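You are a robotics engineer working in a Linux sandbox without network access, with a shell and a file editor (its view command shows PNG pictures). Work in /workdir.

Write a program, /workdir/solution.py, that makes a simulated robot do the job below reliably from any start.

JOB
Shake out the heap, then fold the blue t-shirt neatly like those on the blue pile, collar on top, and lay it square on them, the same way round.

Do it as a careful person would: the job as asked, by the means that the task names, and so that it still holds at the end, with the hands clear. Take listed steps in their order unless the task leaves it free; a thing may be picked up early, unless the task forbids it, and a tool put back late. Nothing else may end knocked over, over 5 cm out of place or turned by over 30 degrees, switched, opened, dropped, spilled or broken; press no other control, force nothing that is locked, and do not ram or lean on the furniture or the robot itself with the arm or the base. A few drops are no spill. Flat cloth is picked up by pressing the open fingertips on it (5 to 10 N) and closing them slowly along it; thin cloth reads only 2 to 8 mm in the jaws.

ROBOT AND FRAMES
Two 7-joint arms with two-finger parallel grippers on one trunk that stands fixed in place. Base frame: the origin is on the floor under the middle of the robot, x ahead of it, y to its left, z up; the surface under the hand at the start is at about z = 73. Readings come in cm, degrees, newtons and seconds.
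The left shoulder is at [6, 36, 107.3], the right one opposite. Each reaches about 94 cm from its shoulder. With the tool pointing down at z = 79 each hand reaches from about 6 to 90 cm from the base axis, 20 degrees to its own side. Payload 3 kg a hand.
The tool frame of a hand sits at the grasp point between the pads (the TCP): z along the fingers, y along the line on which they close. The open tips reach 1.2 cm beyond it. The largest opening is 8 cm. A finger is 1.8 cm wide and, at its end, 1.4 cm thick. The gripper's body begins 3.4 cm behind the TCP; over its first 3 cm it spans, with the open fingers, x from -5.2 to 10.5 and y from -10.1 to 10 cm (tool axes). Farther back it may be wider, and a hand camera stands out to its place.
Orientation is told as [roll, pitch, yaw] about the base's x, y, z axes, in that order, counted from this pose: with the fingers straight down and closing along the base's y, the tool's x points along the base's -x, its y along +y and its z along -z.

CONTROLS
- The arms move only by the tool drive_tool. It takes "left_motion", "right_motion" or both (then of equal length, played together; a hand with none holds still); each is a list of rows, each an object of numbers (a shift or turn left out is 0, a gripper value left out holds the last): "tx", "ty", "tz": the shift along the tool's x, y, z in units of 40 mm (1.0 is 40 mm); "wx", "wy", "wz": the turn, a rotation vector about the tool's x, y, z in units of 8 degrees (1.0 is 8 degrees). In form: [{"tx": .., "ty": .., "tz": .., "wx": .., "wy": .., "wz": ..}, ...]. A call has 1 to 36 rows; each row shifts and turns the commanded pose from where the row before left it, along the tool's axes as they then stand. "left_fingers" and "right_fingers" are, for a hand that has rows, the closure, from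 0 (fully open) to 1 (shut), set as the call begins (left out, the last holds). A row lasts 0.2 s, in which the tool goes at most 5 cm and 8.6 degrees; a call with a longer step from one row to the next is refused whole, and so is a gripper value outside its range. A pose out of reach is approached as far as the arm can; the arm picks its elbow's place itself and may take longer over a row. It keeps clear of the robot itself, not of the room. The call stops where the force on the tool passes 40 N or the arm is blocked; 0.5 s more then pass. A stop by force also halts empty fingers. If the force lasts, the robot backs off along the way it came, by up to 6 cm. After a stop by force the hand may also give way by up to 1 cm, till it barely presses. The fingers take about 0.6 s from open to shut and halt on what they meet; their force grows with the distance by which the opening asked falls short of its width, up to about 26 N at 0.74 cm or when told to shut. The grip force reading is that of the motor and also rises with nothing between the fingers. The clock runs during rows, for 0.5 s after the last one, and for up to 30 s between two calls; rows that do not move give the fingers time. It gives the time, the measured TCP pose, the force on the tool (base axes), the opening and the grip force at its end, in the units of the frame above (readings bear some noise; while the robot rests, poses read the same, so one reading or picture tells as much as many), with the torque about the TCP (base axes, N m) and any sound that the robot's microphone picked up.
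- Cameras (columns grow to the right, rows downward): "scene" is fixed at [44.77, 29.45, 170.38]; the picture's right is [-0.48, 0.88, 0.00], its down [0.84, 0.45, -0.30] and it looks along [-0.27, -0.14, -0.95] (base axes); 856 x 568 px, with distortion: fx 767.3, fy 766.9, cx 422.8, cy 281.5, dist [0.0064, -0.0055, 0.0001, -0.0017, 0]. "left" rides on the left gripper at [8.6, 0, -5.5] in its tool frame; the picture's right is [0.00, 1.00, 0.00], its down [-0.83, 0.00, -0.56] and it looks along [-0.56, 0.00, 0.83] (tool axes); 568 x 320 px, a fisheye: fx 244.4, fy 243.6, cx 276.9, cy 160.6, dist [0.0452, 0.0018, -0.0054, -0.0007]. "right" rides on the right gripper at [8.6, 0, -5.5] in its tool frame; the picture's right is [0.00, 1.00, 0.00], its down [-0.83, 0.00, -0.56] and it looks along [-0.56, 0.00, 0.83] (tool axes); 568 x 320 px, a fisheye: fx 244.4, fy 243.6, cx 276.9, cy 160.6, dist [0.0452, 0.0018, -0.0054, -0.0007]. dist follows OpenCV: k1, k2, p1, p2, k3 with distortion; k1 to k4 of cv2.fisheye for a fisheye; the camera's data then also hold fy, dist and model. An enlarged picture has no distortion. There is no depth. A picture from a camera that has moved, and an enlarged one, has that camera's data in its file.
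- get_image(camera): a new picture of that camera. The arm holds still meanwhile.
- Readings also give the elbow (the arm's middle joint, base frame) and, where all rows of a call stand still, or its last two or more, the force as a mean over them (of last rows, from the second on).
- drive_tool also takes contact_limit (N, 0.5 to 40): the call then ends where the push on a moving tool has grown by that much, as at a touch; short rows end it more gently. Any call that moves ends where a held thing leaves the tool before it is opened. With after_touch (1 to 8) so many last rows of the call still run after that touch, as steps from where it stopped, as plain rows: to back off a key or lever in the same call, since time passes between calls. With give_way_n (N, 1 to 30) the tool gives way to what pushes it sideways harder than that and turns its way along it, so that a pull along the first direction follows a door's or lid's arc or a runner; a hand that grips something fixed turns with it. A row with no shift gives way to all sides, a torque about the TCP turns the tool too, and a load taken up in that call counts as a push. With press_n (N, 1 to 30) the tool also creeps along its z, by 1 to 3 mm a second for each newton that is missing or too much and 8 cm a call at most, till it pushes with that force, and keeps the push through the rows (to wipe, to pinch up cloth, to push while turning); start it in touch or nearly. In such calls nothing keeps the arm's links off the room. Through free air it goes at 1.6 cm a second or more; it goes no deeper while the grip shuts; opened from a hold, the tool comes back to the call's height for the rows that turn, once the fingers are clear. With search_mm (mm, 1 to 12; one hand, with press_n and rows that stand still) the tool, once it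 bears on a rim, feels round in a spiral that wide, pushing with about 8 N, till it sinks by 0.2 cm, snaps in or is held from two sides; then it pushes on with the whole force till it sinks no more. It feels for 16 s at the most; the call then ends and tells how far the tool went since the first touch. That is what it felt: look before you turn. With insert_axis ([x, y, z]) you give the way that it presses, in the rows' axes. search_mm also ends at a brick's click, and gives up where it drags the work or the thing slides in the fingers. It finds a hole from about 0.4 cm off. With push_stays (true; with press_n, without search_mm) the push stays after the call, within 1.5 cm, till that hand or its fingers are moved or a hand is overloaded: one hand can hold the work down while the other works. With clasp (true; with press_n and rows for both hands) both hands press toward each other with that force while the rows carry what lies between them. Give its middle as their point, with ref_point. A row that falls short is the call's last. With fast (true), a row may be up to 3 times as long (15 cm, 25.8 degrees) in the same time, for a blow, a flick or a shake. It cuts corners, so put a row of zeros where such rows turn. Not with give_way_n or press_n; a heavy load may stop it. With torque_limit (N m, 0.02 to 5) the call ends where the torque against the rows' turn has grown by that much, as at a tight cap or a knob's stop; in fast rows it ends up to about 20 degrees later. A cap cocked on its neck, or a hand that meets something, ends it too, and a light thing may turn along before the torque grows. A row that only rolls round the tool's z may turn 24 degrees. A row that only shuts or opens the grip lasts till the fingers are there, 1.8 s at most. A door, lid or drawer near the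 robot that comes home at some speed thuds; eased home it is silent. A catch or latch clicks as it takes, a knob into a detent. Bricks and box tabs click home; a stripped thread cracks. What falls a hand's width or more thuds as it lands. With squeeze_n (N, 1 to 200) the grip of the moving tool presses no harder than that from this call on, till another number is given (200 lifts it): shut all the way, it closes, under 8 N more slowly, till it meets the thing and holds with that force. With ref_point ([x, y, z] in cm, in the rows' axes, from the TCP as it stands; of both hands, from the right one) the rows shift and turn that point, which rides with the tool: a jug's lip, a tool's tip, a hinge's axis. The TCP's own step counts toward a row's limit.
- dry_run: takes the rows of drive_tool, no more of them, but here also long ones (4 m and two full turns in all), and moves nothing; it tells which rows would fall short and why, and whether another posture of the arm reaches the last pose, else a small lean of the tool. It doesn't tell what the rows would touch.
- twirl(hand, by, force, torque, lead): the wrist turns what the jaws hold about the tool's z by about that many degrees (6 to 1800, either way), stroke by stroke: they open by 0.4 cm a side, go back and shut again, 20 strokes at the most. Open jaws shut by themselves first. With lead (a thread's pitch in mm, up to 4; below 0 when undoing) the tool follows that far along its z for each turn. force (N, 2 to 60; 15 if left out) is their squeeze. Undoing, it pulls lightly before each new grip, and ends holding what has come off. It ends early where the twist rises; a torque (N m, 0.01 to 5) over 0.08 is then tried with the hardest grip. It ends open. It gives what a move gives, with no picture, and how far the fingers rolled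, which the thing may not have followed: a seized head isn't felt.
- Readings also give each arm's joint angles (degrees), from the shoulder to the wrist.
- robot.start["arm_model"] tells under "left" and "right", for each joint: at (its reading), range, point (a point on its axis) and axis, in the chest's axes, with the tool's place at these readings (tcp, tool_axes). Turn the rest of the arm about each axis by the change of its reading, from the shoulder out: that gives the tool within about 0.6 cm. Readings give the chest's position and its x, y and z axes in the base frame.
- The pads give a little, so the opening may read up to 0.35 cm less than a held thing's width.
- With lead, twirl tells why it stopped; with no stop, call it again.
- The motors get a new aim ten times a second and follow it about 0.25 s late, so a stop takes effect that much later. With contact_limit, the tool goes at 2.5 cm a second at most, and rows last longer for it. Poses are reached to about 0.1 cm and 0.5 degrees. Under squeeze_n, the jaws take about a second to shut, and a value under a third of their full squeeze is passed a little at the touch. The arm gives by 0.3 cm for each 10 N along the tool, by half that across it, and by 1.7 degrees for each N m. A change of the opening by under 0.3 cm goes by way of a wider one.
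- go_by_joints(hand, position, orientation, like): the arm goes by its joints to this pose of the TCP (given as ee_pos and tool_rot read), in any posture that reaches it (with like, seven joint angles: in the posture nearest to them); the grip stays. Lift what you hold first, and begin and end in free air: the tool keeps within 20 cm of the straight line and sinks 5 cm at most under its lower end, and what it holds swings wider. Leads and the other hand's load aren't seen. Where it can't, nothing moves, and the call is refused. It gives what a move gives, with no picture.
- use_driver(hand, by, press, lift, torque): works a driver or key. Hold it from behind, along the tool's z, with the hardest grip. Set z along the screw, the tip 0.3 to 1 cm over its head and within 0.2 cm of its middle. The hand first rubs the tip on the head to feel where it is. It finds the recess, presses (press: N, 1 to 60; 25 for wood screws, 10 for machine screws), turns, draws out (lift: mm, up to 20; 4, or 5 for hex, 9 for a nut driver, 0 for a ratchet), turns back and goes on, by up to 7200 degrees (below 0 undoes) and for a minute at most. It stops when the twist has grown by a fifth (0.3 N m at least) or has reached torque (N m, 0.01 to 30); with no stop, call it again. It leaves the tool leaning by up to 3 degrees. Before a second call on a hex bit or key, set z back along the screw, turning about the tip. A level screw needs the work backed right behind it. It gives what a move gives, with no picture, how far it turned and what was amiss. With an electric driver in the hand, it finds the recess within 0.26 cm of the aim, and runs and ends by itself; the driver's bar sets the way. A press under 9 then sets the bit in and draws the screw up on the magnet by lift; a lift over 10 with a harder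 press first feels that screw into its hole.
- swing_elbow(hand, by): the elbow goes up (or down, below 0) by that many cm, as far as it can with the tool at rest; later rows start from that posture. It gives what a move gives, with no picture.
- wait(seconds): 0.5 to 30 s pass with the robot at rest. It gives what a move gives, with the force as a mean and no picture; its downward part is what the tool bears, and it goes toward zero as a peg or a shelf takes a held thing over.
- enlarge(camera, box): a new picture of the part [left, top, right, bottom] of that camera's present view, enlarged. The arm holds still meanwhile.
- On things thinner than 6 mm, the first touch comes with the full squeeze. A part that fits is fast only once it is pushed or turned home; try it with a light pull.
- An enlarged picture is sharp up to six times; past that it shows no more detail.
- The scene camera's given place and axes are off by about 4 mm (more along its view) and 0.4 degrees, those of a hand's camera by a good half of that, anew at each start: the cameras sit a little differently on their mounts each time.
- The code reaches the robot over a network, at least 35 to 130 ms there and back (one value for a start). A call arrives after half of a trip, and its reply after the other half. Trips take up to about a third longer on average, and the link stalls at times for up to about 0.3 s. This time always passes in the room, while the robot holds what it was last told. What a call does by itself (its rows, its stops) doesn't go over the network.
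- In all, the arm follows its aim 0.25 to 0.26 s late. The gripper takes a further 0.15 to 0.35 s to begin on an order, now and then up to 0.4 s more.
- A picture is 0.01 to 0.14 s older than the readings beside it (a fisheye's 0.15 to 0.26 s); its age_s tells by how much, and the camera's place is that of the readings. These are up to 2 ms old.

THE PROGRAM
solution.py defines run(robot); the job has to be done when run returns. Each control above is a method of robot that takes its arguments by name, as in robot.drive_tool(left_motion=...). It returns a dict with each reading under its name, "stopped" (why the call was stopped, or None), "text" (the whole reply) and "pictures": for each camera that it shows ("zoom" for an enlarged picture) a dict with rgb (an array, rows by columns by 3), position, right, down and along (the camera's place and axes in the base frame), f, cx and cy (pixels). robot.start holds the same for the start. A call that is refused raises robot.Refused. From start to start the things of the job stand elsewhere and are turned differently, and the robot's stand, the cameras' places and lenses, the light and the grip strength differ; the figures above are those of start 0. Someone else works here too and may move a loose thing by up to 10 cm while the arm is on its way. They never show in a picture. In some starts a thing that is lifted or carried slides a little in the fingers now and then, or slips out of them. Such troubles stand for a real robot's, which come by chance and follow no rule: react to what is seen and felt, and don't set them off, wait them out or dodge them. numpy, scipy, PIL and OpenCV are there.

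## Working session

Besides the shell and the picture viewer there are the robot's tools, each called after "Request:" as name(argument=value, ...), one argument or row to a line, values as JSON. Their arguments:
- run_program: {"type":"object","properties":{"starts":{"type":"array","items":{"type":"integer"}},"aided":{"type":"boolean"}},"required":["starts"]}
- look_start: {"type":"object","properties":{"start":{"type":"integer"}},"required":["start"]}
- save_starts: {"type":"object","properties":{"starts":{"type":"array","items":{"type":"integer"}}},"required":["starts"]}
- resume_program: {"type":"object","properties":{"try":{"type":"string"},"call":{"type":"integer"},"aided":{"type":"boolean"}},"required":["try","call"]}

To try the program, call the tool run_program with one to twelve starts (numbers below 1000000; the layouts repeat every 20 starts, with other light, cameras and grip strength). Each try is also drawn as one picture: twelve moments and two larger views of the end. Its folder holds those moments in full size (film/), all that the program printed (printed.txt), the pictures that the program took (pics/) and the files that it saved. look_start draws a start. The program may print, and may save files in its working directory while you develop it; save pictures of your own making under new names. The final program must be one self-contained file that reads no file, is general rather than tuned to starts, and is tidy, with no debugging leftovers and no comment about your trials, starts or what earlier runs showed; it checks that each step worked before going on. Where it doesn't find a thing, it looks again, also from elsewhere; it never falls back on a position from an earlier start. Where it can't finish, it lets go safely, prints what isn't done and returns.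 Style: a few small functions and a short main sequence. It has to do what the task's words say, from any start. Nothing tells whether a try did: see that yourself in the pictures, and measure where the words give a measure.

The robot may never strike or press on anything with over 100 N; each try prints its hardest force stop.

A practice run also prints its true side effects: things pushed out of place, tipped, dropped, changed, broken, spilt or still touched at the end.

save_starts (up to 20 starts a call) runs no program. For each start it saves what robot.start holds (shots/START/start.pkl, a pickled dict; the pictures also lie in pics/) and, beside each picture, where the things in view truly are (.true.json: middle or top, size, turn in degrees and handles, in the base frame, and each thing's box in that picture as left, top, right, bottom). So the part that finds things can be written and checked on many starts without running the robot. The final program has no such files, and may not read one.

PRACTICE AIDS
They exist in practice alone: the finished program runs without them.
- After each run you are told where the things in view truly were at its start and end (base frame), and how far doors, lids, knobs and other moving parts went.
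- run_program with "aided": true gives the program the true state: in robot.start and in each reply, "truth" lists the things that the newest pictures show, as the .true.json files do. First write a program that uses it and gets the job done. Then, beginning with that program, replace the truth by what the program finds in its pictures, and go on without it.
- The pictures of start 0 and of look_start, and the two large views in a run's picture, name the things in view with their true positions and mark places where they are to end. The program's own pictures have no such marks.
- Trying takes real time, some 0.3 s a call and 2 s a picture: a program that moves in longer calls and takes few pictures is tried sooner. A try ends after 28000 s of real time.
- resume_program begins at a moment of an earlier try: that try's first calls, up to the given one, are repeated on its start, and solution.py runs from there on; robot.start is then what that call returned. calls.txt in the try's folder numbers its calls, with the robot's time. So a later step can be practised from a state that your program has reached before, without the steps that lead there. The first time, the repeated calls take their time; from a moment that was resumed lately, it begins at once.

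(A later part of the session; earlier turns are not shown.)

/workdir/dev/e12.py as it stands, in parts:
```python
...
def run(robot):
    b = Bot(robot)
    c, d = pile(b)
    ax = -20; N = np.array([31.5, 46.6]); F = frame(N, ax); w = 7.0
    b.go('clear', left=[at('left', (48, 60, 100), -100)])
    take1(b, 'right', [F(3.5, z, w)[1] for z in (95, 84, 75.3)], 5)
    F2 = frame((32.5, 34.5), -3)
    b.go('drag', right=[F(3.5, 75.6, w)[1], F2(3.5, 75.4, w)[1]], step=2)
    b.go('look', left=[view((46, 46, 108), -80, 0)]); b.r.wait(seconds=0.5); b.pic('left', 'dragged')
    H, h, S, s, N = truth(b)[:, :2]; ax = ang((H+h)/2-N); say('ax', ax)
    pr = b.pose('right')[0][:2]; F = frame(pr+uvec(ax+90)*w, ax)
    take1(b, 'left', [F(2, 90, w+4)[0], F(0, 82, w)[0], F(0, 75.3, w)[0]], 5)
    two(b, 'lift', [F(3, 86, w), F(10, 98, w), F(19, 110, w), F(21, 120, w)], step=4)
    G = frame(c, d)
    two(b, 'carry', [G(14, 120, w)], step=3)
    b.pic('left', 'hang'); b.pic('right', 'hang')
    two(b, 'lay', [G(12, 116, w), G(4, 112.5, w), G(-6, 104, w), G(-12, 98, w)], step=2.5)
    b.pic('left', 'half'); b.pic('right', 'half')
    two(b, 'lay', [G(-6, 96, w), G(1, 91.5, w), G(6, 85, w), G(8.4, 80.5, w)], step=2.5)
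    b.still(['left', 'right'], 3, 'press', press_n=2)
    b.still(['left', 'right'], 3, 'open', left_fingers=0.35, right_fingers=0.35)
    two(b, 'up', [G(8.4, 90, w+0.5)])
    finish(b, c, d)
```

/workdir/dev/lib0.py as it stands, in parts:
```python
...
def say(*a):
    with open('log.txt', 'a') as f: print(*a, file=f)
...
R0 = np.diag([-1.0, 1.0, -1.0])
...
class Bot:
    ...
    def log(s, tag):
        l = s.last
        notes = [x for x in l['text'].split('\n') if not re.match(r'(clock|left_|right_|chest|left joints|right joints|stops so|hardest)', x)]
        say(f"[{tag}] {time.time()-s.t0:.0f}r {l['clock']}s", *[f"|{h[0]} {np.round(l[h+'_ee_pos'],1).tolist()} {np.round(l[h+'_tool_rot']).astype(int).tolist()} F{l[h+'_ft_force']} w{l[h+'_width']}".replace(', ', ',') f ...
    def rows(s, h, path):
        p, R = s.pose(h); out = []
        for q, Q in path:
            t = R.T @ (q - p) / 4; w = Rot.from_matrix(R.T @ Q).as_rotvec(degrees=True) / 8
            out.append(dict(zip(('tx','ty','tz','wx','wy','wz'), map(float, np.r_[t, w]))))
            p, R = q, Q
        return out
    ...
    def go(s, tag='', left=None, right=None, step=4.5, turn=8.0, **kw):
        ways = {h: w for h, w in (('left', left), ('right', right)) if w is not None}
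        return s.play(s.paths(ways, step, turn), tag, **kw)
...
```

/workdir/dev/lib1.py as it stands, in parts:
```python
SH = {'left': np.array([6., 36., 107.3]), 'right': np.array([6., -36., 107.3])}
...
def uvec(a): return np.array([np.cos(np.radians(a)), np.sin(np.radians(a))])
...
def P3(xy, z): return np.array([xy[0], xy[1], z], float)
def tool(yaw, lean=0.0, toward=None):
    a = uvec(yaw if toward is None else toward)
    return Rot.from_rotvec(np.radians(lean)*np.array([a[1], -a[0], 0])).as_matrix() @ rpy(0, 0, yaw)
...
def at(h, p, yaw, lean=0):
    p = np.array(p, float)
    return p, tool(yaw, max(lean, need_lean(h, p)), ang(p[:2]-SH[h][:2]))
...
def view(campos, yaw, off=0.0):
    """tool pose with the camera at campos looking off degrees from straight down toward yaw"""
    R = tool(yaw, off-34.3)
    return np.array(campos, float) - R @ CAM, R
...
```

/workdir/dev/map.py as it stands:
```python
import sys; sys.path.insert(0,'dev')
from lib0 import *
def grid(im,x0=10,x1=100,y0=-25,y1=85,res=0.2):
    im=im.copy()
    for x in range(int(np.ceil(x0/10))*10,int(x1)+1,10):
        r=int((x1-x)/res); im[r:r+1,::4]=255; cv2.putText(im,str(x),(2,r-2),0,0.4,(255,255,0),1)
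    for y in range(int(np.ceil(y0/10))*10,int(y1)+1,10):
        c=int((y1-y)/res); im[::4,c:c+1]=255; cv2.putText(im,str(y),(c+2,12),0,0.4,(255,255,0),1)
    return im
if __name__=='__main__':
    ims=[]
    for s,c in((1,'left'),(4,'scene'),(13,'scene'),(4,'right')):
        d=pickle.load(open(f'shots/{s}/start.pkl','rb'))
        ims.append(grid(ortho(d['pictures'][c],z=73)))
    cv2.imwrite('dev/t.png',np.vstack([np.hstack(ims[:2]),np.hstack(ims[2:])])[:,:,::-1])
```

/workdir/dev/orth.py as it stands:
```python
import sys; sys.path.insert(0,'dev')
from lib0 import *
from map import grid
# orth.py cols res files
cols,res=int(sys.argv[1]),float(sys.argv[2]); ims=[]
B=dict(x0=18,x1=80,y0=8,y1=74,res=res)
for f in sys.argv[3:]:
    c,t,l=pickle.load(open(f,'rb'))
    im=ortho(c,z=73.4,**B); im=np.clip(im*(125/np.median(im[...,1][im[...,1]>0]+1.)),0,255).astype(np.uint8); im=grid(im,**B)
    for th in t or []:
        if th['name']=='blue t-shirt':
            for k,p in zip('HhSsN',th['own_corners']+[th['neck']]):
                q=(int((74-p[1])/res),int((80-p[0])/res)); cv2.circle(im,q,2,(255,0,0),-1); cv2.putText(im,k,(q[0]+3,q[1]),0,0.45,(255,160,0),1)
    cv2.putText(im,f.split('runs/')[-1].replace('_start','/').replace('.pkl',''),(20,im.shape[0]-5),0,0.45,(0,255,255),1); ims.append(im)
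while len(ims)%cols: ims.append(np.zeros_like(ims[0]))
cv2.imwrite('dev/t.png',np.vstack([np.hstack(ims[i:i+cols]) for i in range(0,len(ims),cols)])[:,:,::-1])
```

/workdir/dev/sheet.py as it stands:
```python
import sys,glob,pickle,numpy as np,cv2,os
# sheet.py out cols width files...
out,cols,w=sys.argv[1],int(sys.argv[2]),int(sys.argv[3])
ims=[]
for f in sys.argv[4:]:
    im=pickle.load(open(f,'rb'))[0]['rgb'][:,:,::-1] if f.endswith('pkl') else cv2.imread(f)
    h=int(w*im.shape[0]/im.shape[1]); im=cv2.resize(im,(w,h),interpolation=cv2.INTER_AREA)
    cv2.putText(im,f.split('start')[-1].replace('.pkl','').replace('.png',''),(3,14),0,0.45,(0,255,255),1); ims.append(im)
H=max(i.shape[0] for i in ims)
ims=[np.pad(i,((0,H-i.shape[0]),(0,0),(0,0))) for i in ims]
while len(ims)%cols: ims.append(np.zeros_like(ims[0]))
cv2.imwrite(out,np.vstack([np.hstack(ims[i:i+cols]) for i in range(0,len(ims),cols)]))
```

View /workdir/dev/t.png

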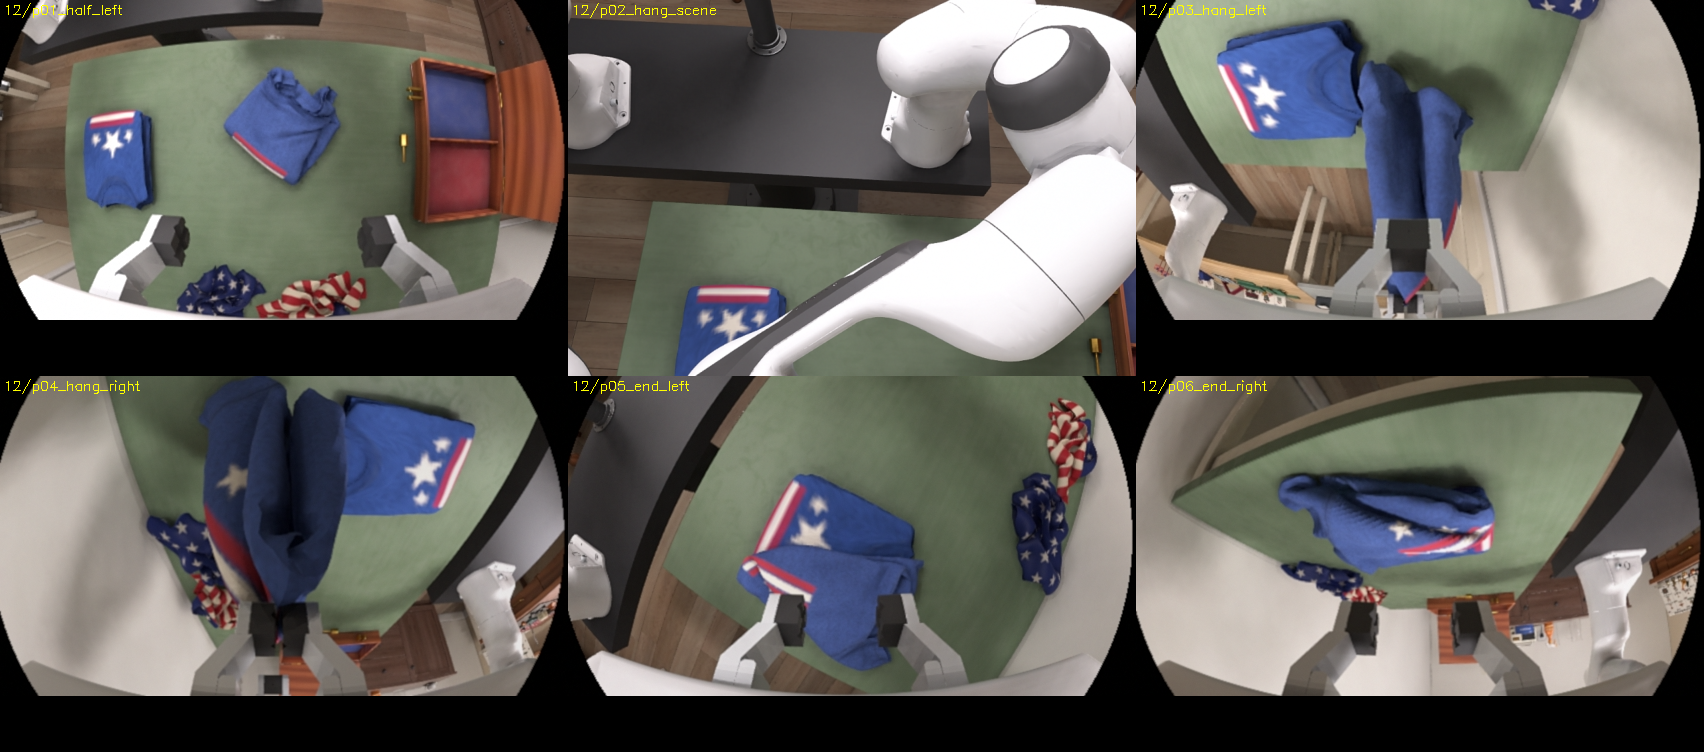

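```bash
cd /workdir; python - <<'E'
import pickle,glob
for f in sorted(glob.glob('runs/005_start12/p*.pkl')+glob.glob('runs/00[6789]_start12/p*left.pkl')+glob.glob('runs/01[05]_start12/p*.pkl')):
    l=pickle.load(open(f,'rb'))[2]
    print(f[5:8],f.split('/')[-1][:12],l['left_ee_pos'],l['left_joint angles'],l['left_elbow'],'|',l['right_ee_pos'],l['right_joint angles'],l['right_elbow'])
E
ls runs/016_start12/film
```

```text
005 p01_heap_lef [45.89, 29.8, 108.64] [-16.1, -3.9, 22.3, 118.5, 4.8, 99.1, 5.1] [12.25, 34.36, 139.28] | [40.64, -6.24, 101.83] [49.8, -19.6, -8.9, 155.7, 57.6, 20.5, -85.2] [4.96, -39.16, 139.54]
005 p02_hang_rig [47.37, 27.98, 138.91] [-9.5, -16.8, 15.3, 88.1, 4.6, 107.8, -83.2] [4.89, 33.14, 139.83] | [40.6, -6.14, 101.94] [49.6, -19.7, -8.6, 155.7, 57.1, 20.6, -84.5] [4.87, -39.12, 139.91]
005 p03_line_lef [49.99, 32.61, 105.51] [2.9, -3.3, 11.8, 124.4, -23.2, 84.4, -38.0] [12.28, 33.94, 139.41] | [40.6, -6.13, 101.92] [49.6, -19.7, -8.6, 155.7, 57.1, 20.6, -84.5] [4.87, -39.12, 139.91]
005 p04_hang_rig [46.41, 28.61, 139.24] [18.6, -17.4, -6.0, 88.8, -1.9, 108.6, -77.7] [4.67, 37.35, 140.02] | [40.57, -6.1, 101.96] [49.6, -19.7, -8.8, 155.6, 57.0, 21.0, -84.9] [4.87, -39.12, 139.91]
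005 p05_tip_righ [52.63, 48.43, 100.47] [12.1, -6.8, -26.7, 136.2, -4.2, 50.2, -116.6] [10.06, 39.03, 139.75] | [43.65, 17.92, 100.09] [49.8, 35.9, 9.9, 75.1, -11.1, 88.2, -13.8] [20.92, -15.72, 128.02]
005 p06_two_left [60.4, 59.33, 120.47] [4.5, 6.2, -29.6, 92.0, 3.3, 82.6, -115.6] [16.68, 39.14, 137.67] | [60.07, 12.39, 119.34] [31.8, 25.3, 13.8, 69.7, -6.5, 73.8, -44.7] [22.53, -23.33, 132.17]
005 p07_two_righ [60.4, 59.33, 120.47] [4.5, 6.2, -29.6, 92.0, 3.3, 82.6, -115.6] [16.68, 39.14, 137.67] | [60.07, 12.39, 119.34] [31.8, 25.3, 13.8, 69.7, -6.5, 73.8, -44.7] [22.53, -23.33, 132.17]
005 p08_two_scen [60.4, 59.33, 120.47] [4.5, 6.2, -29.6, 92.0, 3.3, 82.6, -115.6] [16.68, 39.14, 137.67] | [60.07, 12.39, 119.34] [31.8, 25.3, 13.8, 69.7, -6.5, 73.8, -44.7] [22.53, -23.33, 132.17]
005 p09_laid_lef [49.76, 38.87, 113.34] [3.3, -19.2, 5.8, 132.6, -33.3, 74.9, -69.9] [3.49, 35.38, 139.69] | [40.64, -6.11, 101.61] [34.5, -18.7, 5.8, 154.5, 64.4, 25.2, -89.9] [3.71, -36.84, 139.87]
005 p10_laid_sce [49.76, 38.87, 113.34] [3.3, -19.2, 5.8, 132.6, -33.3, 74.9, -69.9] [3.49, 35.38, 139.69] | [40.64, -6.11, 101.61] [34.5, -18.7, 5.8, 154.5, 64.4, 25.2, -89.9] [3.71, -36.84, 139.87]
006 p01_two_left [65.6, 52.09, 121.88] [-2.7, 11.1, -14.3, 82.9, 2.9, 86.1, -124.6] [19.9, 38.61, 136.62] | [53.04, 13.11, 120.95] [57.3, 26.1, -16.1, 63.0, 6.8, 91.6, -28.7] [19.27, -19.91, 132.16]
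006 p03_flat_lef [49.9, 37.98, 112.84] [6.5, 1.7, -8.7, 105.9, -0.8, 106.5, -2.2] [15.07, 36.18, 138.64] | [40.53, -5.97, 102.09] [71.0, -23.2, -30.5, 157.8, 40.3, 14.2, -72.5] [7.74, -43.03, 139.14]
007 p01_two_left [44.26, 52.57, 120.62] [-12.7, -26.3, -8.6, 125.1, -3.9, 80.7, -127.7] [-0.91, 35.55, 139.22] | [36.49, 27.08, 120.86] [81.8, 32.5, -29.6, 55.9, 15.8, 93.4, -14.2] [12.99, -13.84, 130.24]
007 p02_flat_lef [54.09, 37.85, 114.61] [15.9, 9.8, -19.2, 93.5, 0.7, 111.5, -4.1] [19.61, 34.78, 137.05] | [40.69, -5.61, 102.43] [64.3, -21.4, -23.3, 156.3, 45.7, 16.9, -75.7] [7.2, -41.43, 139.5]
007 p03_two_left [53.62, 46.94, 120.38] [22.6, -15.9, -31.1, 113.7, -8.2, 79.9, -114.4] [5.83, 40.65, 139.64] | [47.78, 26.17, 120.42] [66.2, 33.3, -16.9, 55.7, 9.9, 80.3, -19.7] [17.79, -15.08, 129.75]
007 p04_flat_lef [53.79, 37.95, 114.71] [-62.4, 21.1, 71.3, 93.7, -13.5, 113.4, 12.4] [19.23, 44.17, 135.79] | [40.6, -6.33, 102.22] [63.1, -22.1, -22.8, 157.0, 47.3, 17.3, -77.9] [6.72, -42.05, 139.51]
008 p01_f1_left. [54.23, 37.95, 114.46] [20.0, 10.3, -24.1, 93.5, 1.8, 111.1, -5.3] [19.34, 34.81, 137.28] | [40.66, -5.6, 102.41] [64.3, -21.4, -23.2, 156.3, 45.7, 16.8, -75.6] [7.36, -41.45, 139.44]
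008 p02_f2_left. [53.96, 38.02, 114.9] [19.2, 9.5, -23.1, 93.8, 1.2, 111.4, -4.6] [19.06, 34.87, 137.22] | [40.68, -5.61, 102.4] [64.2, -21.5, -23.2, 156.3, 45.6, 16.8, -75.6] [6.88, -41.44, 139.48]
008 p03_f4_left. [54.01, 37.79, 114.59] [18.6, 9.7, -22.0, 93.8, 1.0, 111.3, -4.4] [19.05, 34.83, 137.32] | [40.66, -5.62, 102.42] [64.2, -21.5, -23.2, 156.3, 45.7, 16.8, -75.6] [6.88, -41.44, 139.48]
009 p01_f5_left. [54.32, 38.23, 114.24] [16.9, 10.3, -20.9, 93.5, 1.2, 111.1, -4.3] [19.64, 35.16, 136.95] | [40.7, -5.62, 102.41] [64.2, -21.4, -23.2, 156.3, 45.7, 16.8, -75.7] [7.33, -41.2, 139.45]
009 p02_f6_left. [54.46, 37.66, 114.57] [-60.2, 23.3, 70.4, 92.0, -14.4, 114.1, 13.5] [20.21, 45.39, 135.39] | [40.9, -6.15, 102.17] [158.1, 35.6, -123.3, 151.9, 83.4, 50.9, -97.6] [-5.42, -24.09, 135.87]
010 p01_f5_left. [53.96, 38.29, 115.01] [-63.5, 22.8, 73.1, 92.9, -14.6, 114.2, 13.2] [19.57, 45.49, 135.44] | [40.91, -6.13, 102.16] [158.0, 35.6, -123.2, 151.9, 83.3, 50.9, -97.6] [-5.02, -23.81, 135.84]
010 p02_f6_left. [54.09, 38.23, 114.55] [-62.7, 23.1, 72.4, 93.1, -14.9, 113.8, 13.1] [19.75, 45.52, 135.12] | [40.89, -6.14, 102.17] [157.9, 35.7, -123.2, 151.9, 83.3, 50.9, -97.6] [-5.02, -23.81, 135.84]
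015 p01_half_lef [54.25, 38.15, 114.7] [-61.4, 22.9, 71.1, 92.4, -14.7, 114.1, 13.0] [19.96, 44.99, 135.39] | [40.8, -5.93, 101.81] [48.0, -18.9, -7.0, 155.0, 57.6, 21.1, -85.4] [5.21, -38.69, 139.66]
015 p02_hang_sce [68.66, 9.09, 102.14] [-32.6, 46.9, 70.2, 93.8, -37.2, 64.2, -44.9] [31.12, 43.3, 126.5] | [68.69, -5.12, 102.13] [22.8, 26.5, 1.2, 90.5, 12.4, 58.9, -74.1] [25.76, -27.68, 131.98]
015 p03_hang_lef [68.66, 9.09, 102.14] [-32.6, 46.9, 70.2, 93.8, -37.2, 64.2, -44.9] [31.12, 43.3, 126.5] | [68.69, -5.12, 102.13] [22.8, 26.5, 1.2, 90.5, 12.4, 58.9, -74.1] [25.76, -27.68, 131.98]
015 p04_hang_rig [68.66, 9.09, 102.14] [-32.6, 46.9, 70.2, 93.8, -37.2, 64.2, -44.9] [31.12, 43.3, 126.5] | [68.69, -5.12, 102.13] [22.8, 26.5, 1.2, 90.5, 12.4, 58.9, -74.1] [25.76, -27.68, 131.98]
015 p05_end_left [52.42, 0.88, 102.81] [3.1, 42.3, 54.9, 79.0, -35.2, 110.3, -0.8] [29.98, 27.97, 127.25] | [45.16, -22.47, 91.43] [23.2, -8.0, -7.3, 156.9, 62.7, 28.5, -114.8] [9.74, -35.59, 139.89]
015 p06_end_righ [52.42, 0.88, 102.81] [3.1, 42.3, 54.9, 79.0, -35.2, 110.3, -0.8] [29.98, 27.97, 127.25] | [45.16, -22.47, 91.43] [23.2, -8.0, -7.3, 156.9, 62.7, 28.5, -114.8] [9.74, -35.59, 139.89]
00_258s.png
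01_258s.png
02_258s.png
03_258s.png
04_258s.png
05_258s.png
06_265s.png
07_265s.png
08_265s.png
09_265s.png
10_265s.png
11_265s.png
```

View /workdir/runs/016_start12/film.png

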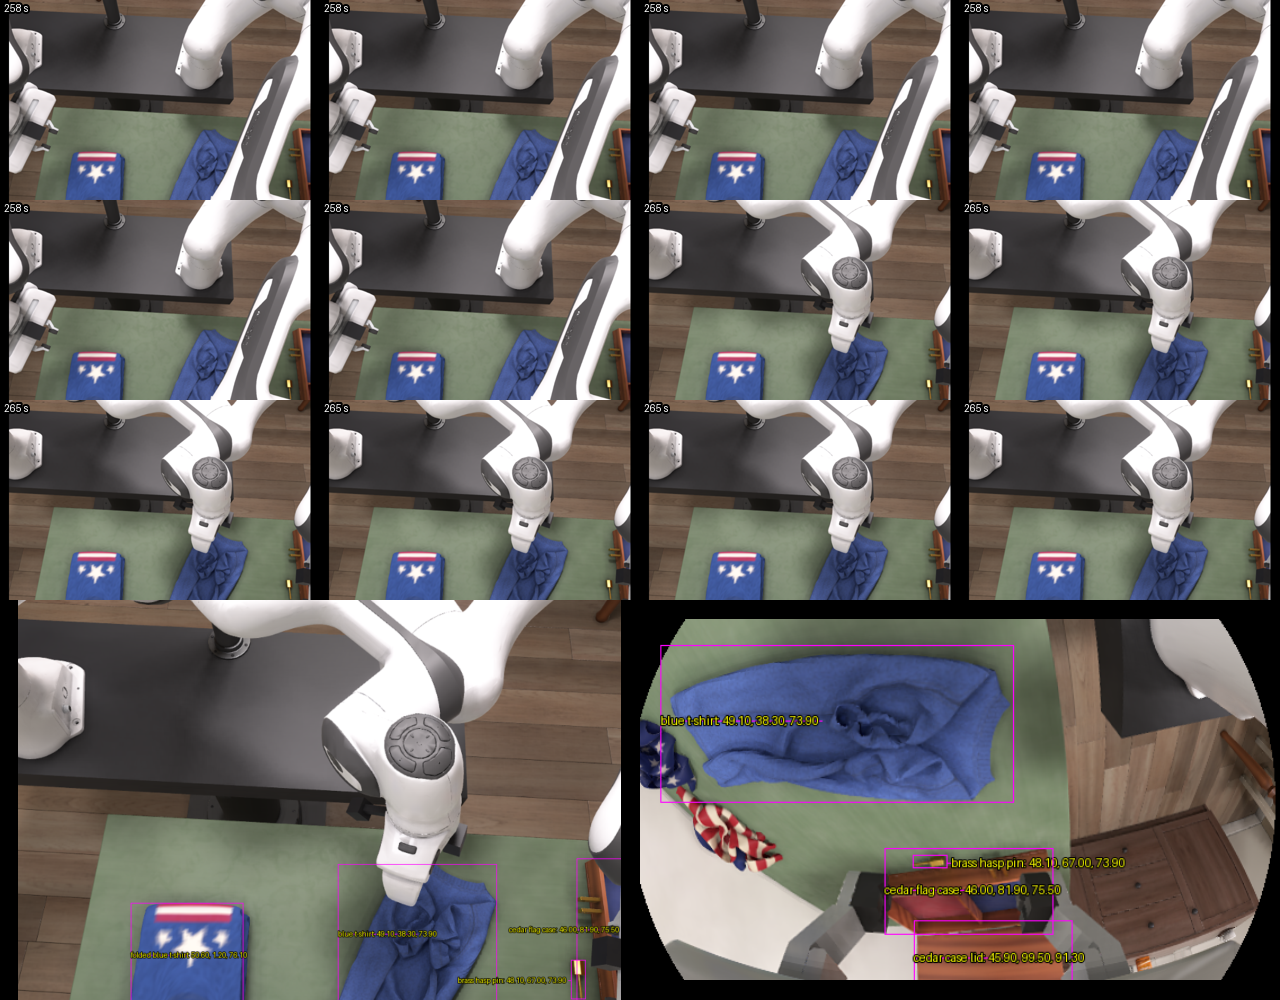

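```bash
cd /workdir; cat >> dev/lib1.py <<'E'
def euler(R): return Rot.from_matrix(R @ R0.T).as_euler('xyz', degrees=True).tolist()
def reset(b):
    for h, (p, R), like in (('right', at('right', (54, -10, 100), 75), [28, 12, 0, 110, 0, 58, -45]), ('left', view((50, 38, 124), 0, 0), [-2, 9, 0, 93, 0, 111, 0])):
        b.last = b.r.go_by_joints(hand=h, position=p.tolist(), orientation=euler(R), like=like); b.used = [h]; b.log('reset'); say(b.last[h+'_joint angles'])
E
sed -i 's/^    c, d = pile(b)$/    c, d = pile(b); reset(b)/' dev/e12.py
cat dev/lib0.py dev/lib1.py dev/e12.py > solution.py
```

```text
(no output)
```

Request:
resume_program(
  try="010_start12",
  call=132,
  aided=true,
)

```text
start 12: the program ran to its end; ended at 317 s after 30 calls; force stops 0; side effects: none; picture: runs/017_start12/film.png
truly, at the start (base frame, cm): blue t-shirt middle [35.4, 28.7, 76.3], its own corners (two of the hem, then the upper outer ends) [[27.4, 27.8, 73.1], [34.5, 28.9, 73.1], [40.2, 18.8, 73.1], [29.8, 35.9, 73.1]], the middle of its top edge [43.9, 26.3, 73.5], 19% lying open; folded blue t-shirt middle [50.6, 1.2, 76.1], turned -88.0 degrees; folded blue t-shirt middle [51.6, 1.7, 74.0], turned -90.0 degrees; brass hasp pin middle [48.1, 67.0, 73.9], turned -90.0 degrees; blue star banner middle [82.9, 24.8, 75.1], its own corners [[81.7, 33.5, 73.1], [74.0, 24.7, 73.9], [91.1, 19.5, 73.1], [81.6, 32.8, 74.2]], 25% lying open
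truly, at the end (base frame, cm): blue t-shirt middle [53.5, -0.2, 78.8], its own corners (two of the hem, then the upper outer ends) [[61.2, 6.8, 78.2], [63.0, -7.8, 75.2], [56.1, -0.8, 78.3], [55.3, 5.6, 78.4]], the middle of its top edge [54.1, -0.8, 81.0], 24% lying open; folded blue t-shirt middle [50.6, 1.2, 76.1], turned -88.0 degrees; folded blue t-shirt middle [51.6, 1.7, 74.0], turned -90.0 degrees
truly, parts that move: cedar case lid turns from 0 (shut) to 100 (open) degrees: 100 at the start, 100 to 100 on the way, 100 at the end; light switch rocker turns from -7 (shut) to 7 (open) degrees: 7 at the start, 7 to 7 on the way, 7 at the end
```

```bash
cd /workdir; cut -c1-330 runs/017_start12/log.txt; rm dev/t.png; python dev/sheet.py dev/t.png 3 568 runs/017_start12/p*.pkl
```

```text
{'name': 'folded blue t-shirt', 'centre': [50.6, 1.2, 76.1], 'size': [18.9, 22.9, 2.1], 'yaw': -88.0, 'tilt': 0, 'foot_top_z': [75.1, 77.2]}
[reset] 10r 263.4s |r [54.0,-10.0,100.0] [0,0,75] F[0.3,-0.1,-0.1] w3.19
[30.5, 4.3, -2.1, 124.3, 0.1, 51.4, -46.9]
[reset] 16r 266.2s |l [54.0,38.0,114.7] [0,34,0] F[0.0,-0.3,0.3] w7.93
[-2.4, 9.1, 0.6, 93.7, -1.2, 111.4, -1.9]
[clear] 22r 269.6s |l [47.8,60.0,100.0] [0,0,-100] F[0.2,0.2,-0.2] w7.93
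[to] 35r 273.6s |r [32.7,38.9,75.1] [0,-12,70] F[0.2,-0.4,1.1] w5.0
[press] 54r 274.8s |r [32.8,39.0,74.8] [0,-12,70] F[-0.3,-0.7,2.4] w5.0
[close] 106r 277.8s |r [32.8,39.0,74.8] [0,-12,70] F[0.6,0.7,3.4] w0.49
[drag] 144r 279.9s |r [35.6,27.3,75.3] [0,-12,87] F[0.1,0.1,-0.8] w0.47
[look] 174r 281.7s |l [46.6,41.9,98.4] [0,35,-79] F[0.7,0.1,-0.3] w7.93
   truth 1 left [[67.4, 37.6, 74.9], [65.6, 27.6, 73.8], [42.3, 33.3, 74.3], [40.3, 38.9, 75.2]] [30.6, 31.8, 73.2] 0.44
ax 1.2765748928798253
[to] 245r 285.7s |l [35.6,41.7,75.3] [0,-12,-89] F[-0.4,-0.1,-1.0] w4.92
[press] 265r 286.9s |l [35.6,41.7,75.1] [0,-12,-89] F[0.0,1.5,0.0] w4.92
[close] 376r 293.2s |l [35.6,41.5,74.6] [0,-12,-89] F[0.4,0.5,3.6] w0.23
[lift] 441r 296.6s |l [56.1,41.8,119.9] [0,-12,-89] F[0.3,-0.6,-0.1] w0.23 |r [56.5,27.8,119.9] [-14,-27,96] F[1.0,1.2,-1.4] w0.46
[carry] 481r 299.6s |l [64.4,8.8,120.0] [0,-12,-88] F[-1.0,0.5,0.6] w0.23 |r [64.7,-5.3,119.9] [0,-12,92] F[-0.3,0.5,-0.1] w0.46
   truth 2 left [[70.6, 6.9, 85.0], [66.6, -3.2, 81.9], [69.2, -0.1, 111.2], [66.3, 5.9, 112.2]] [60.3, -1.1, 115.8] 0.11
   truth 3 right [[70.0, 8.0, 85.0], [66.7, -3.5, 81.8], [68.9, -0.1, 111.1], [66.3, 6.1, 112.1]] [60.2, -1.1, 115.8] 0.11
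[lay] 551r 303.7s |l [38.2,7.5,97.7] [0,-12,-88] F[-0.7,-0.3,-0.4] w0.23 |r [39.0,-6.4,98.1] [0,-12,92] F[0.3,-0.7,0.1] w0.46
   truth 4 left [[61.2, 6.7, 78.5], [63.4, -7.8, 75.7], [43.5, -1.2, 89.3], [41.3, 4.8, 90.5]] [34.4, -2.4, 93.7] 0.34
   truth 5 right [[61.2, 6.7, 78.4], [63.4, -7.8, 75.7], [43.5, -1.2, 89.3], [41.3, 4.8, 90.5]] [34.5, -2.4, 93.7] 0.34
[lay] 626r 307.4s |l [58.9,8.6,80.6] [0,-12,-88] F[0.1,-0.6,-0.2] w0.23 |r [59.3,-5.6,80.6] [0,-12,92] F[0.5,0.5,1.0] w0.46
[press] 651r 308.6s |l [58.9,8.5,80.4] [0,-12,-88] F[0.4,-0.6,0.5] w0.23 |r [59.3,-5.6,80.4] [0,-12,92] F[-0.4,-0.6,0.3] w0.46
[open] 690r 310.6s |l [58.9,8.5,80.4] [0,-12,-88] F[-0.4,0.1,0.1] w5.25 |r [59.3,-5.6,80.4] [0,-12,92] F[1.2,0.0,-0.1] w5.17
[up] 715r 311.9s |l [58.8,9.1,90.0] [0,-12,-88] F[-1.2,-1.4,0.5] w5.25 |r [59.0,-5.9,90.3] [0,-12,92] F[-0.4,-0.1,-0.2] w5.17
[away] 733r 315.3s |l [52.5,0.8,102.4] [0,34,-60] F[0.1,-0.2,-1.4] w8.01 |r [45.5,-23.0,91.8] [0,-31,75] F[0.1,-0.8,0.4] w7.98
   truth 6 left [[61.2, 6.8, 78.2], [63.0, -7.8, 75.2], [56.1, -0.8, 78.3], [55.3, 5.6, 78.4]] [54.1, -0.8, 81.0] 0.24
   truth 7 right [[61.2, 6.8, 78.2], [63.0, -7.8, 75.2], [56.1, -0.8, 78.3], [55.3, 5.6, 78.4]] [54.1, -0.8, 81.0] 0.24
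```

View /workdir/dev/t.png

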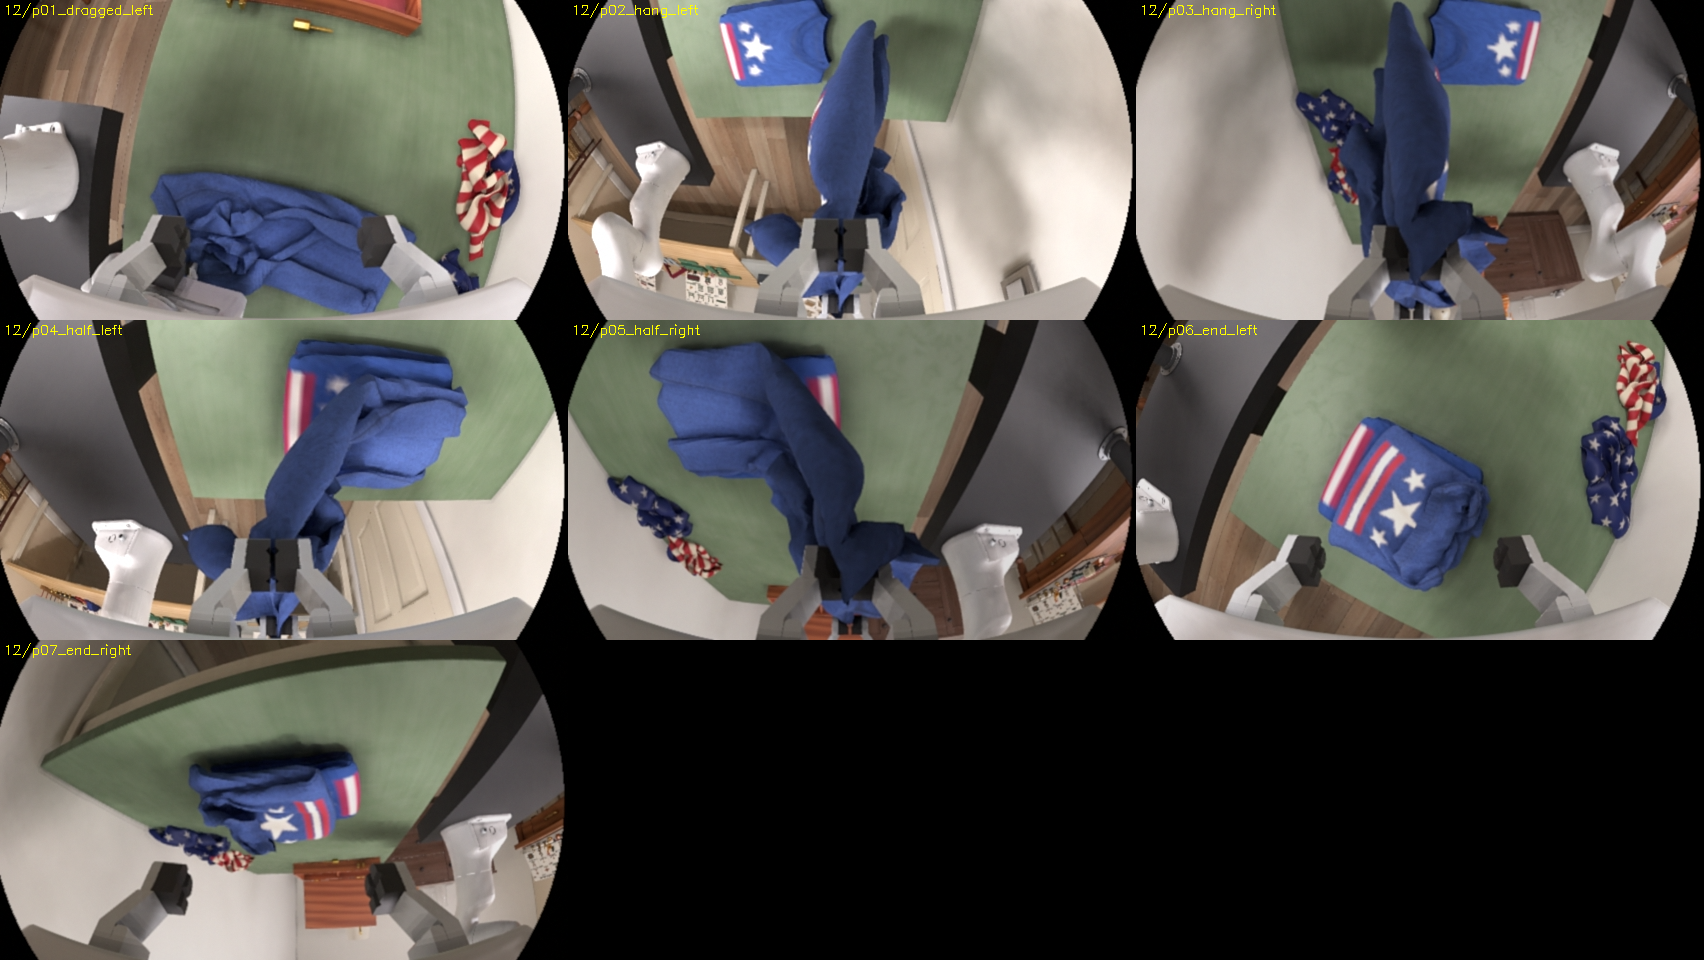

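```bash
cd /workdir; python dev/orth.py 3 0.11 runs/007_start12/p02_flat_left.pkl runs/008_start12/p0*.pkl runs/009_start12/p0*.pkl; cat dev/e7.py dev/e8.py; cut -c1-200 runs/008_start12/log.txt
```

```text
def run(robot):
    b = Bot(robot)
    H, h, S, s, N = truth(b)[:, :2]
    M = (H+h)/2; a = unit(M-N); ax = ang(a); u = uvec(ax+90)
    def P(x, v): return M-a*v+u*x
    fold1(b, 'left', P(19.0, 30), P(0.5, 30), ax)
    overview(b, 'f1', False)
    fold1(b, 'left', P(14.0, 4), P(4.0, 4), ax)
    overview(b, 'f2', False)
    fold1(b, 'left', P(-19.5, 30), P(0.0, 30), ax)
    fold1(b, 'left', P(-14.0, 8), P(-4.0, 8), ax)
    overview(b, 'f4', False)
def run(robot):
    b = Bot(robot)
    g = (62, 58)
    for f in (0.0, 0.5, 1.0):
        b.go('to', left=[at('left', P3(g, 80), -20), at('left', P3(g, 75), -20)], left_fingers=f)
        b.still(['left'], 8, f'bare{f}', press_n=4)
    for f, sq in ((3, 200), (6, 200), (6, 7), (3, 200)):
        b.go('to', left=[at('left', P3(g, 77), -20), at('left', P3(g, 75), -20)], left_fingers=0.4, squeeze_n=200)
        b.still(['left'], 6, f'bare', press_n=f)
        b.still(['left'], 4, f'bareclose {f} {sq}', press_n=f, left_fingers=1.0, squeeze_n=sq)
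    b.go('to', left=[at('left', P3(g, 84), -20)], squeeze_n=200)
    fold1(b, 'left', np.array([66, 45.3]), np.array([63.5, 36.5]), -18)
    overview(b, 'f5', False)
    H, h, S, s, N = truth(b)[:, :2]
    M = (H+h)/2; a = unit(M-N); ax = ang(a); u = uvec(ax+90)
    say(M, ax)
    take(b, {'right': (M-u*7-a*1.2, ax+90), 'left': (M+u*7-a*1.2, ax-90)})
    F = frame(M, ax)
    two(b, 'half', [F(-1.2-37.5*(1-np.cos(t))/2, 74.8+1.5*t/np.pi+16*np.sin(t), 7) for t in np.linspace(0, np.pi, 13)[1:]], step=4)
    b.still(['left', 'right'], 1, 'open', left_fingers=0.6, right_fingers=0.6)
    two(b, 'up', [F(-39, 80, 7), F(-34, 88, 9)])
    overview(b, 'f6')
[to] 5r 122.6s |l [46.2,57.9,75.3] [0,0,-17] F[-0.5,0.3,0.7] w4.0
[press] 12r 123.8s |l [46.2,57.9,74.9] [0,0,-17] F[-0.1,-0.5,4.0] w4.01
[close] 22r 125.8s |l [46.2,57.9,74.9] [0,0,-18] F[0.7,0.0,5.0] w0.22
[fold] 37r 129.2s |l [40.5,40.2,75.2] [0,0,-17] F[0.2,-1.3,2.6] w0.22
[open] 49r 131.2s |l [40.5,40.2,75.3] [0,0,-17] F[-0.1,-1.3,0.5] w2.34
[up] 55r 132.4s |l [39.8,38.6,83.6] [0,0,-18] F[-0.1,0.7,0.4] w2.4
[view] 59r 134.6s |l [54.2,38.0,114.5] [-1,34,-1] F[-0.5,-0.2,-1.0] w8.02
   truth 1 left [[70.9, 45.9, 73.2], [63.6, 16.9, 75.6], [36.1, 20.9, 74.1], [41.9, 43.9, 75.3]] [30.1, 44.0, 73.2] 0.74
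[to] 64r 137.5s |l [69.3,45.6,75.2] [0,0,-17] F[-0.4,-0.2,-0.3] w4.0
[press] 71r 138.7s |l [69.3,45.6,74.5] [0,0,-17] F[0.1,0.2,2.9] w4.0
[close] 82r 140.9s |l [69.3,45.6,74.4] [0,0,-17] F[-1.5,-0.5,6.9] w0.0
[fold] 92r 143.1s |l [66.6,35.7,75.2] [0,0,-17] F[-0.9,-0.2,0.4] w0.0
[open] 98r 144.3s |l [66.5,35.8,75.1] [0,0,-17] F[0.2,0.7,-0.1] w2.41
[up] 103r 145.5s |l [65.8,33.8,83.5] [0,0,-18] F[-0.3,0.2,-0.4] w2.41
[view] 108r 147.7s |l [54.0,38.0,114.9] [0,34,0] F[0.4,0.4,-0.3] w7.97
   truth 2 left [[71.4, 46.3, 73.2], [63.8, 16.9, 75.4], [36.1, 20.9, 74.1], [42.3, 44.2, 75.3]] [30.1, 44.1, 73.2] 0.75
[to] 113r 150.5s |l [34.6,21.4,75.5] [0,1,-18] F[-0.6,-0.3,-0.1] w3.96
[press] 119r 151.7s |l [34.6,21.4,74.9] [0,0,-18] F[0.0,0.8,0.6] w3.96
[close] 131r 154.1s |l [34.6,21.4,74.8] [0,0,-18] F[-1.5,0.5,6.8] w0.33
[fold] 154r 157.9s |l [40.5,39.7,75.2] [0,0,-18] F[-0.7,-0.8,6.3] w0.33
[open] 169r 159.9s |l [40.5,39.7,75.3] [0,0,-18] F[0.0,-0.3,2.3] w2.4
[up] 176r 161.2s |l [41.0,42.0,83.9] [0,0,-18] F[-1.7,0.2,-0.6] w2.44
[to] 179r 163.6s |l [57.4,19.4,74.9] [0,0,-17] F[-0.3,-0.2,0.4] w4.0
[press] 184r 164.8s |l [57.3,19.5,74.2] [0,0,-17] F[0.7,-0.2,1.8] w4.02
[close] 185r 166.0s |l [57.3,19.5,74.2] [0,0,-17] F[-0.6,0.3,1.8] w0.15 stopped in row 1 (left hand): the force on the tool passed its limit at 40 N (the readings are from after the stop); the command
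[fold] 187r 168.2s |l [60.3,29.4,75.3] [0,0,-18] F[-0.2,0.0,0.4] w0.78
[open] 190r 169.4s |l [60.3,29.4,75.3] [0,0,-18] F[-0.8,0.5,-0.8] w2.41
[up] 193r 171.3s |l [60.9,31.2,84.0] [0,0,-18] F[0.3,0.8,0.3] w2.41
[view] 195r 174.3s |l [54.0,37.8,114.6] [0,34,0] F[0.5,0.9,-0.5] w7.99
   truth 3 left [[71.7, 46.1, 73.2], [65.9, 25.5, 73.6], [42.9, 40.7, 74.6], [42.9, 46.9, 75.2]] [30.6, 46.0, 73.2] 0.59
```

View /workdir/dev/t.png

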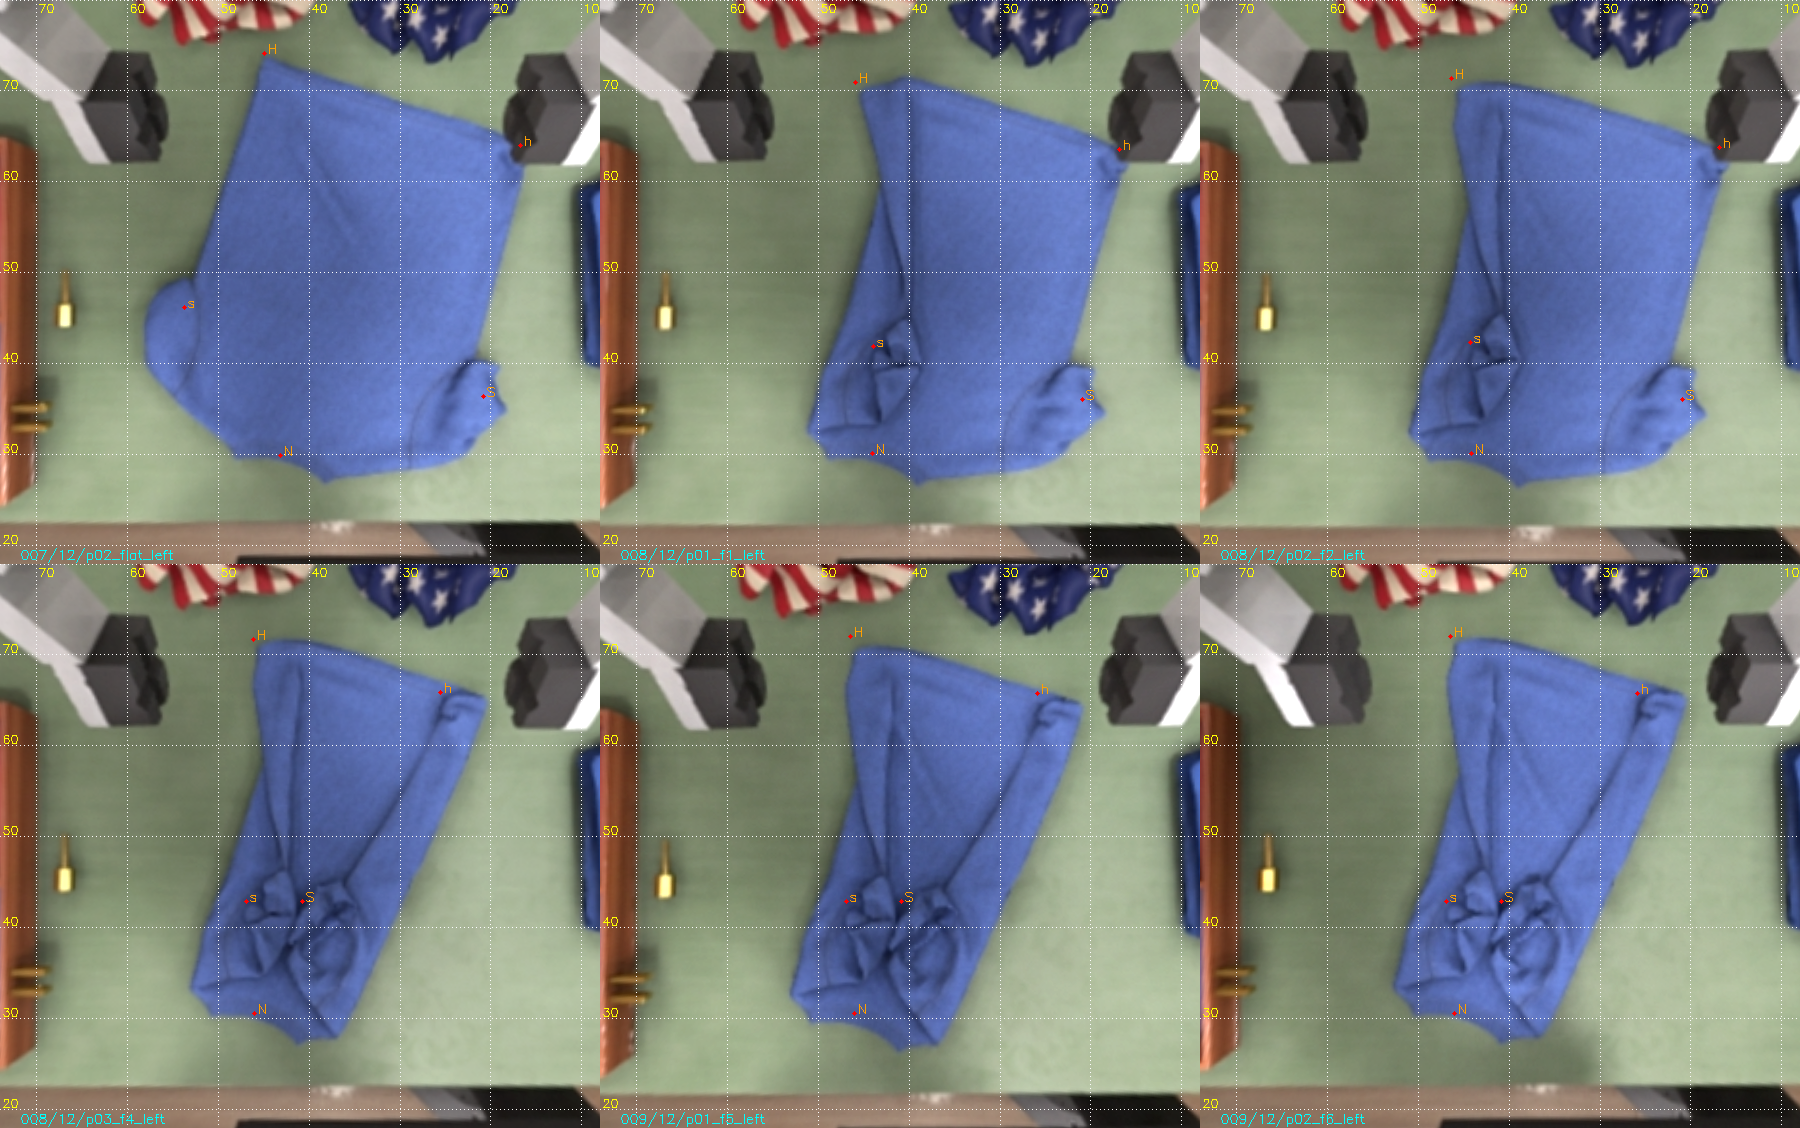

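```bash
cd /workdir; cat > dev/e11.py <<'E'
def lean_out(h, p, phi, lean):
    yaw = phi if h == 'right' else phi-180
    return np.array(p, float), tool(yaw, lean, phi if h == 'right' else phi+180)
def dry(b, ways):
    r = b.r.dry_run(**{h+'_motion': b.rows(h, w) for h, w in ways.items()})
    return r['text']
def run(robot):
    b = Bot(robot)
    b.go('neutral', left=[at('left', (58, 42, 100), -130)], right=[at('right', (42, 8, 100), 50)])
    out = []; t0 = time.time()
    for sep, lean in ((15, 0), (15, 10), (15, 18), (17, 10)):
        for c in [(44, 20), (44, 25), (49, 21), (54, 20), (44, 33), (44, 38), (38, 42)]:
            for phi in (-20, -10, 0, 10, 20, 35):
                u = uvec(phi); c = np.array(c, float)
                ways = {h: [lean_out(h, P3(c+s*u*(sep/2+4), 90), phi, lean), lean_out(h, P3(c+s*u*sep/2, 84), phi, lean), lean_out(h, P3(c+s*u*sep/2, 75), phi, lean)] for h, s in (('left', 1), ('right', -1))}
                out.append((sep, lean, tuple(c), phi, dry(b, ways)))
    b.go('neutral', left=[at('left', (48, 52, 100), -90)], right=[at('right', (48, 10, 100), 90)])
    for y in (36, 42, 48, 54, 60):
        for x in (25, 27, 29, 31, 33, 35):
            out.append(('left near', 0, (y, 0), x, dry(b, {'left': [lean_out('left', (x, y, z), 90, 0) for z in (90, 80, 74.5)]})))
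    for y in (20, 25, 30, 35, 40):
        for x in (24, 26, 28, 30, 32):
            out.append(('right near', 0, (y, 0), x, dry(b, {'left': [lean_out('left', (32, y+32, z), 90, 0) for z in (90, 80, 74.5)], 'right': [lean_out('right', (x, y, z), 90, 0) for z in (90, 80, 74.5)]})))
    for lean in (0, 10, 20):
        for r in (78, 79, 80, 81, 82, 83, 84, 85, 86):
            out.append(('right far', 0, (lean, 0), r, dry(b, {'left': [lean_out('left', (60, 58, 95), 90, 0)]*3, 'right': [lean_out('right', P3(SH['right'][:2]+r*uvec(50), z), 50, lean) for z in (85, 78, 74.3)]})))
    pickle.dump(out, open('dry.pkl', 'wb')); print(len(out), time.time()-t0)
E
cat dev/lib0.py dev/lib1.py dev/e11.py > solution.py
```

```text
(no output)
```

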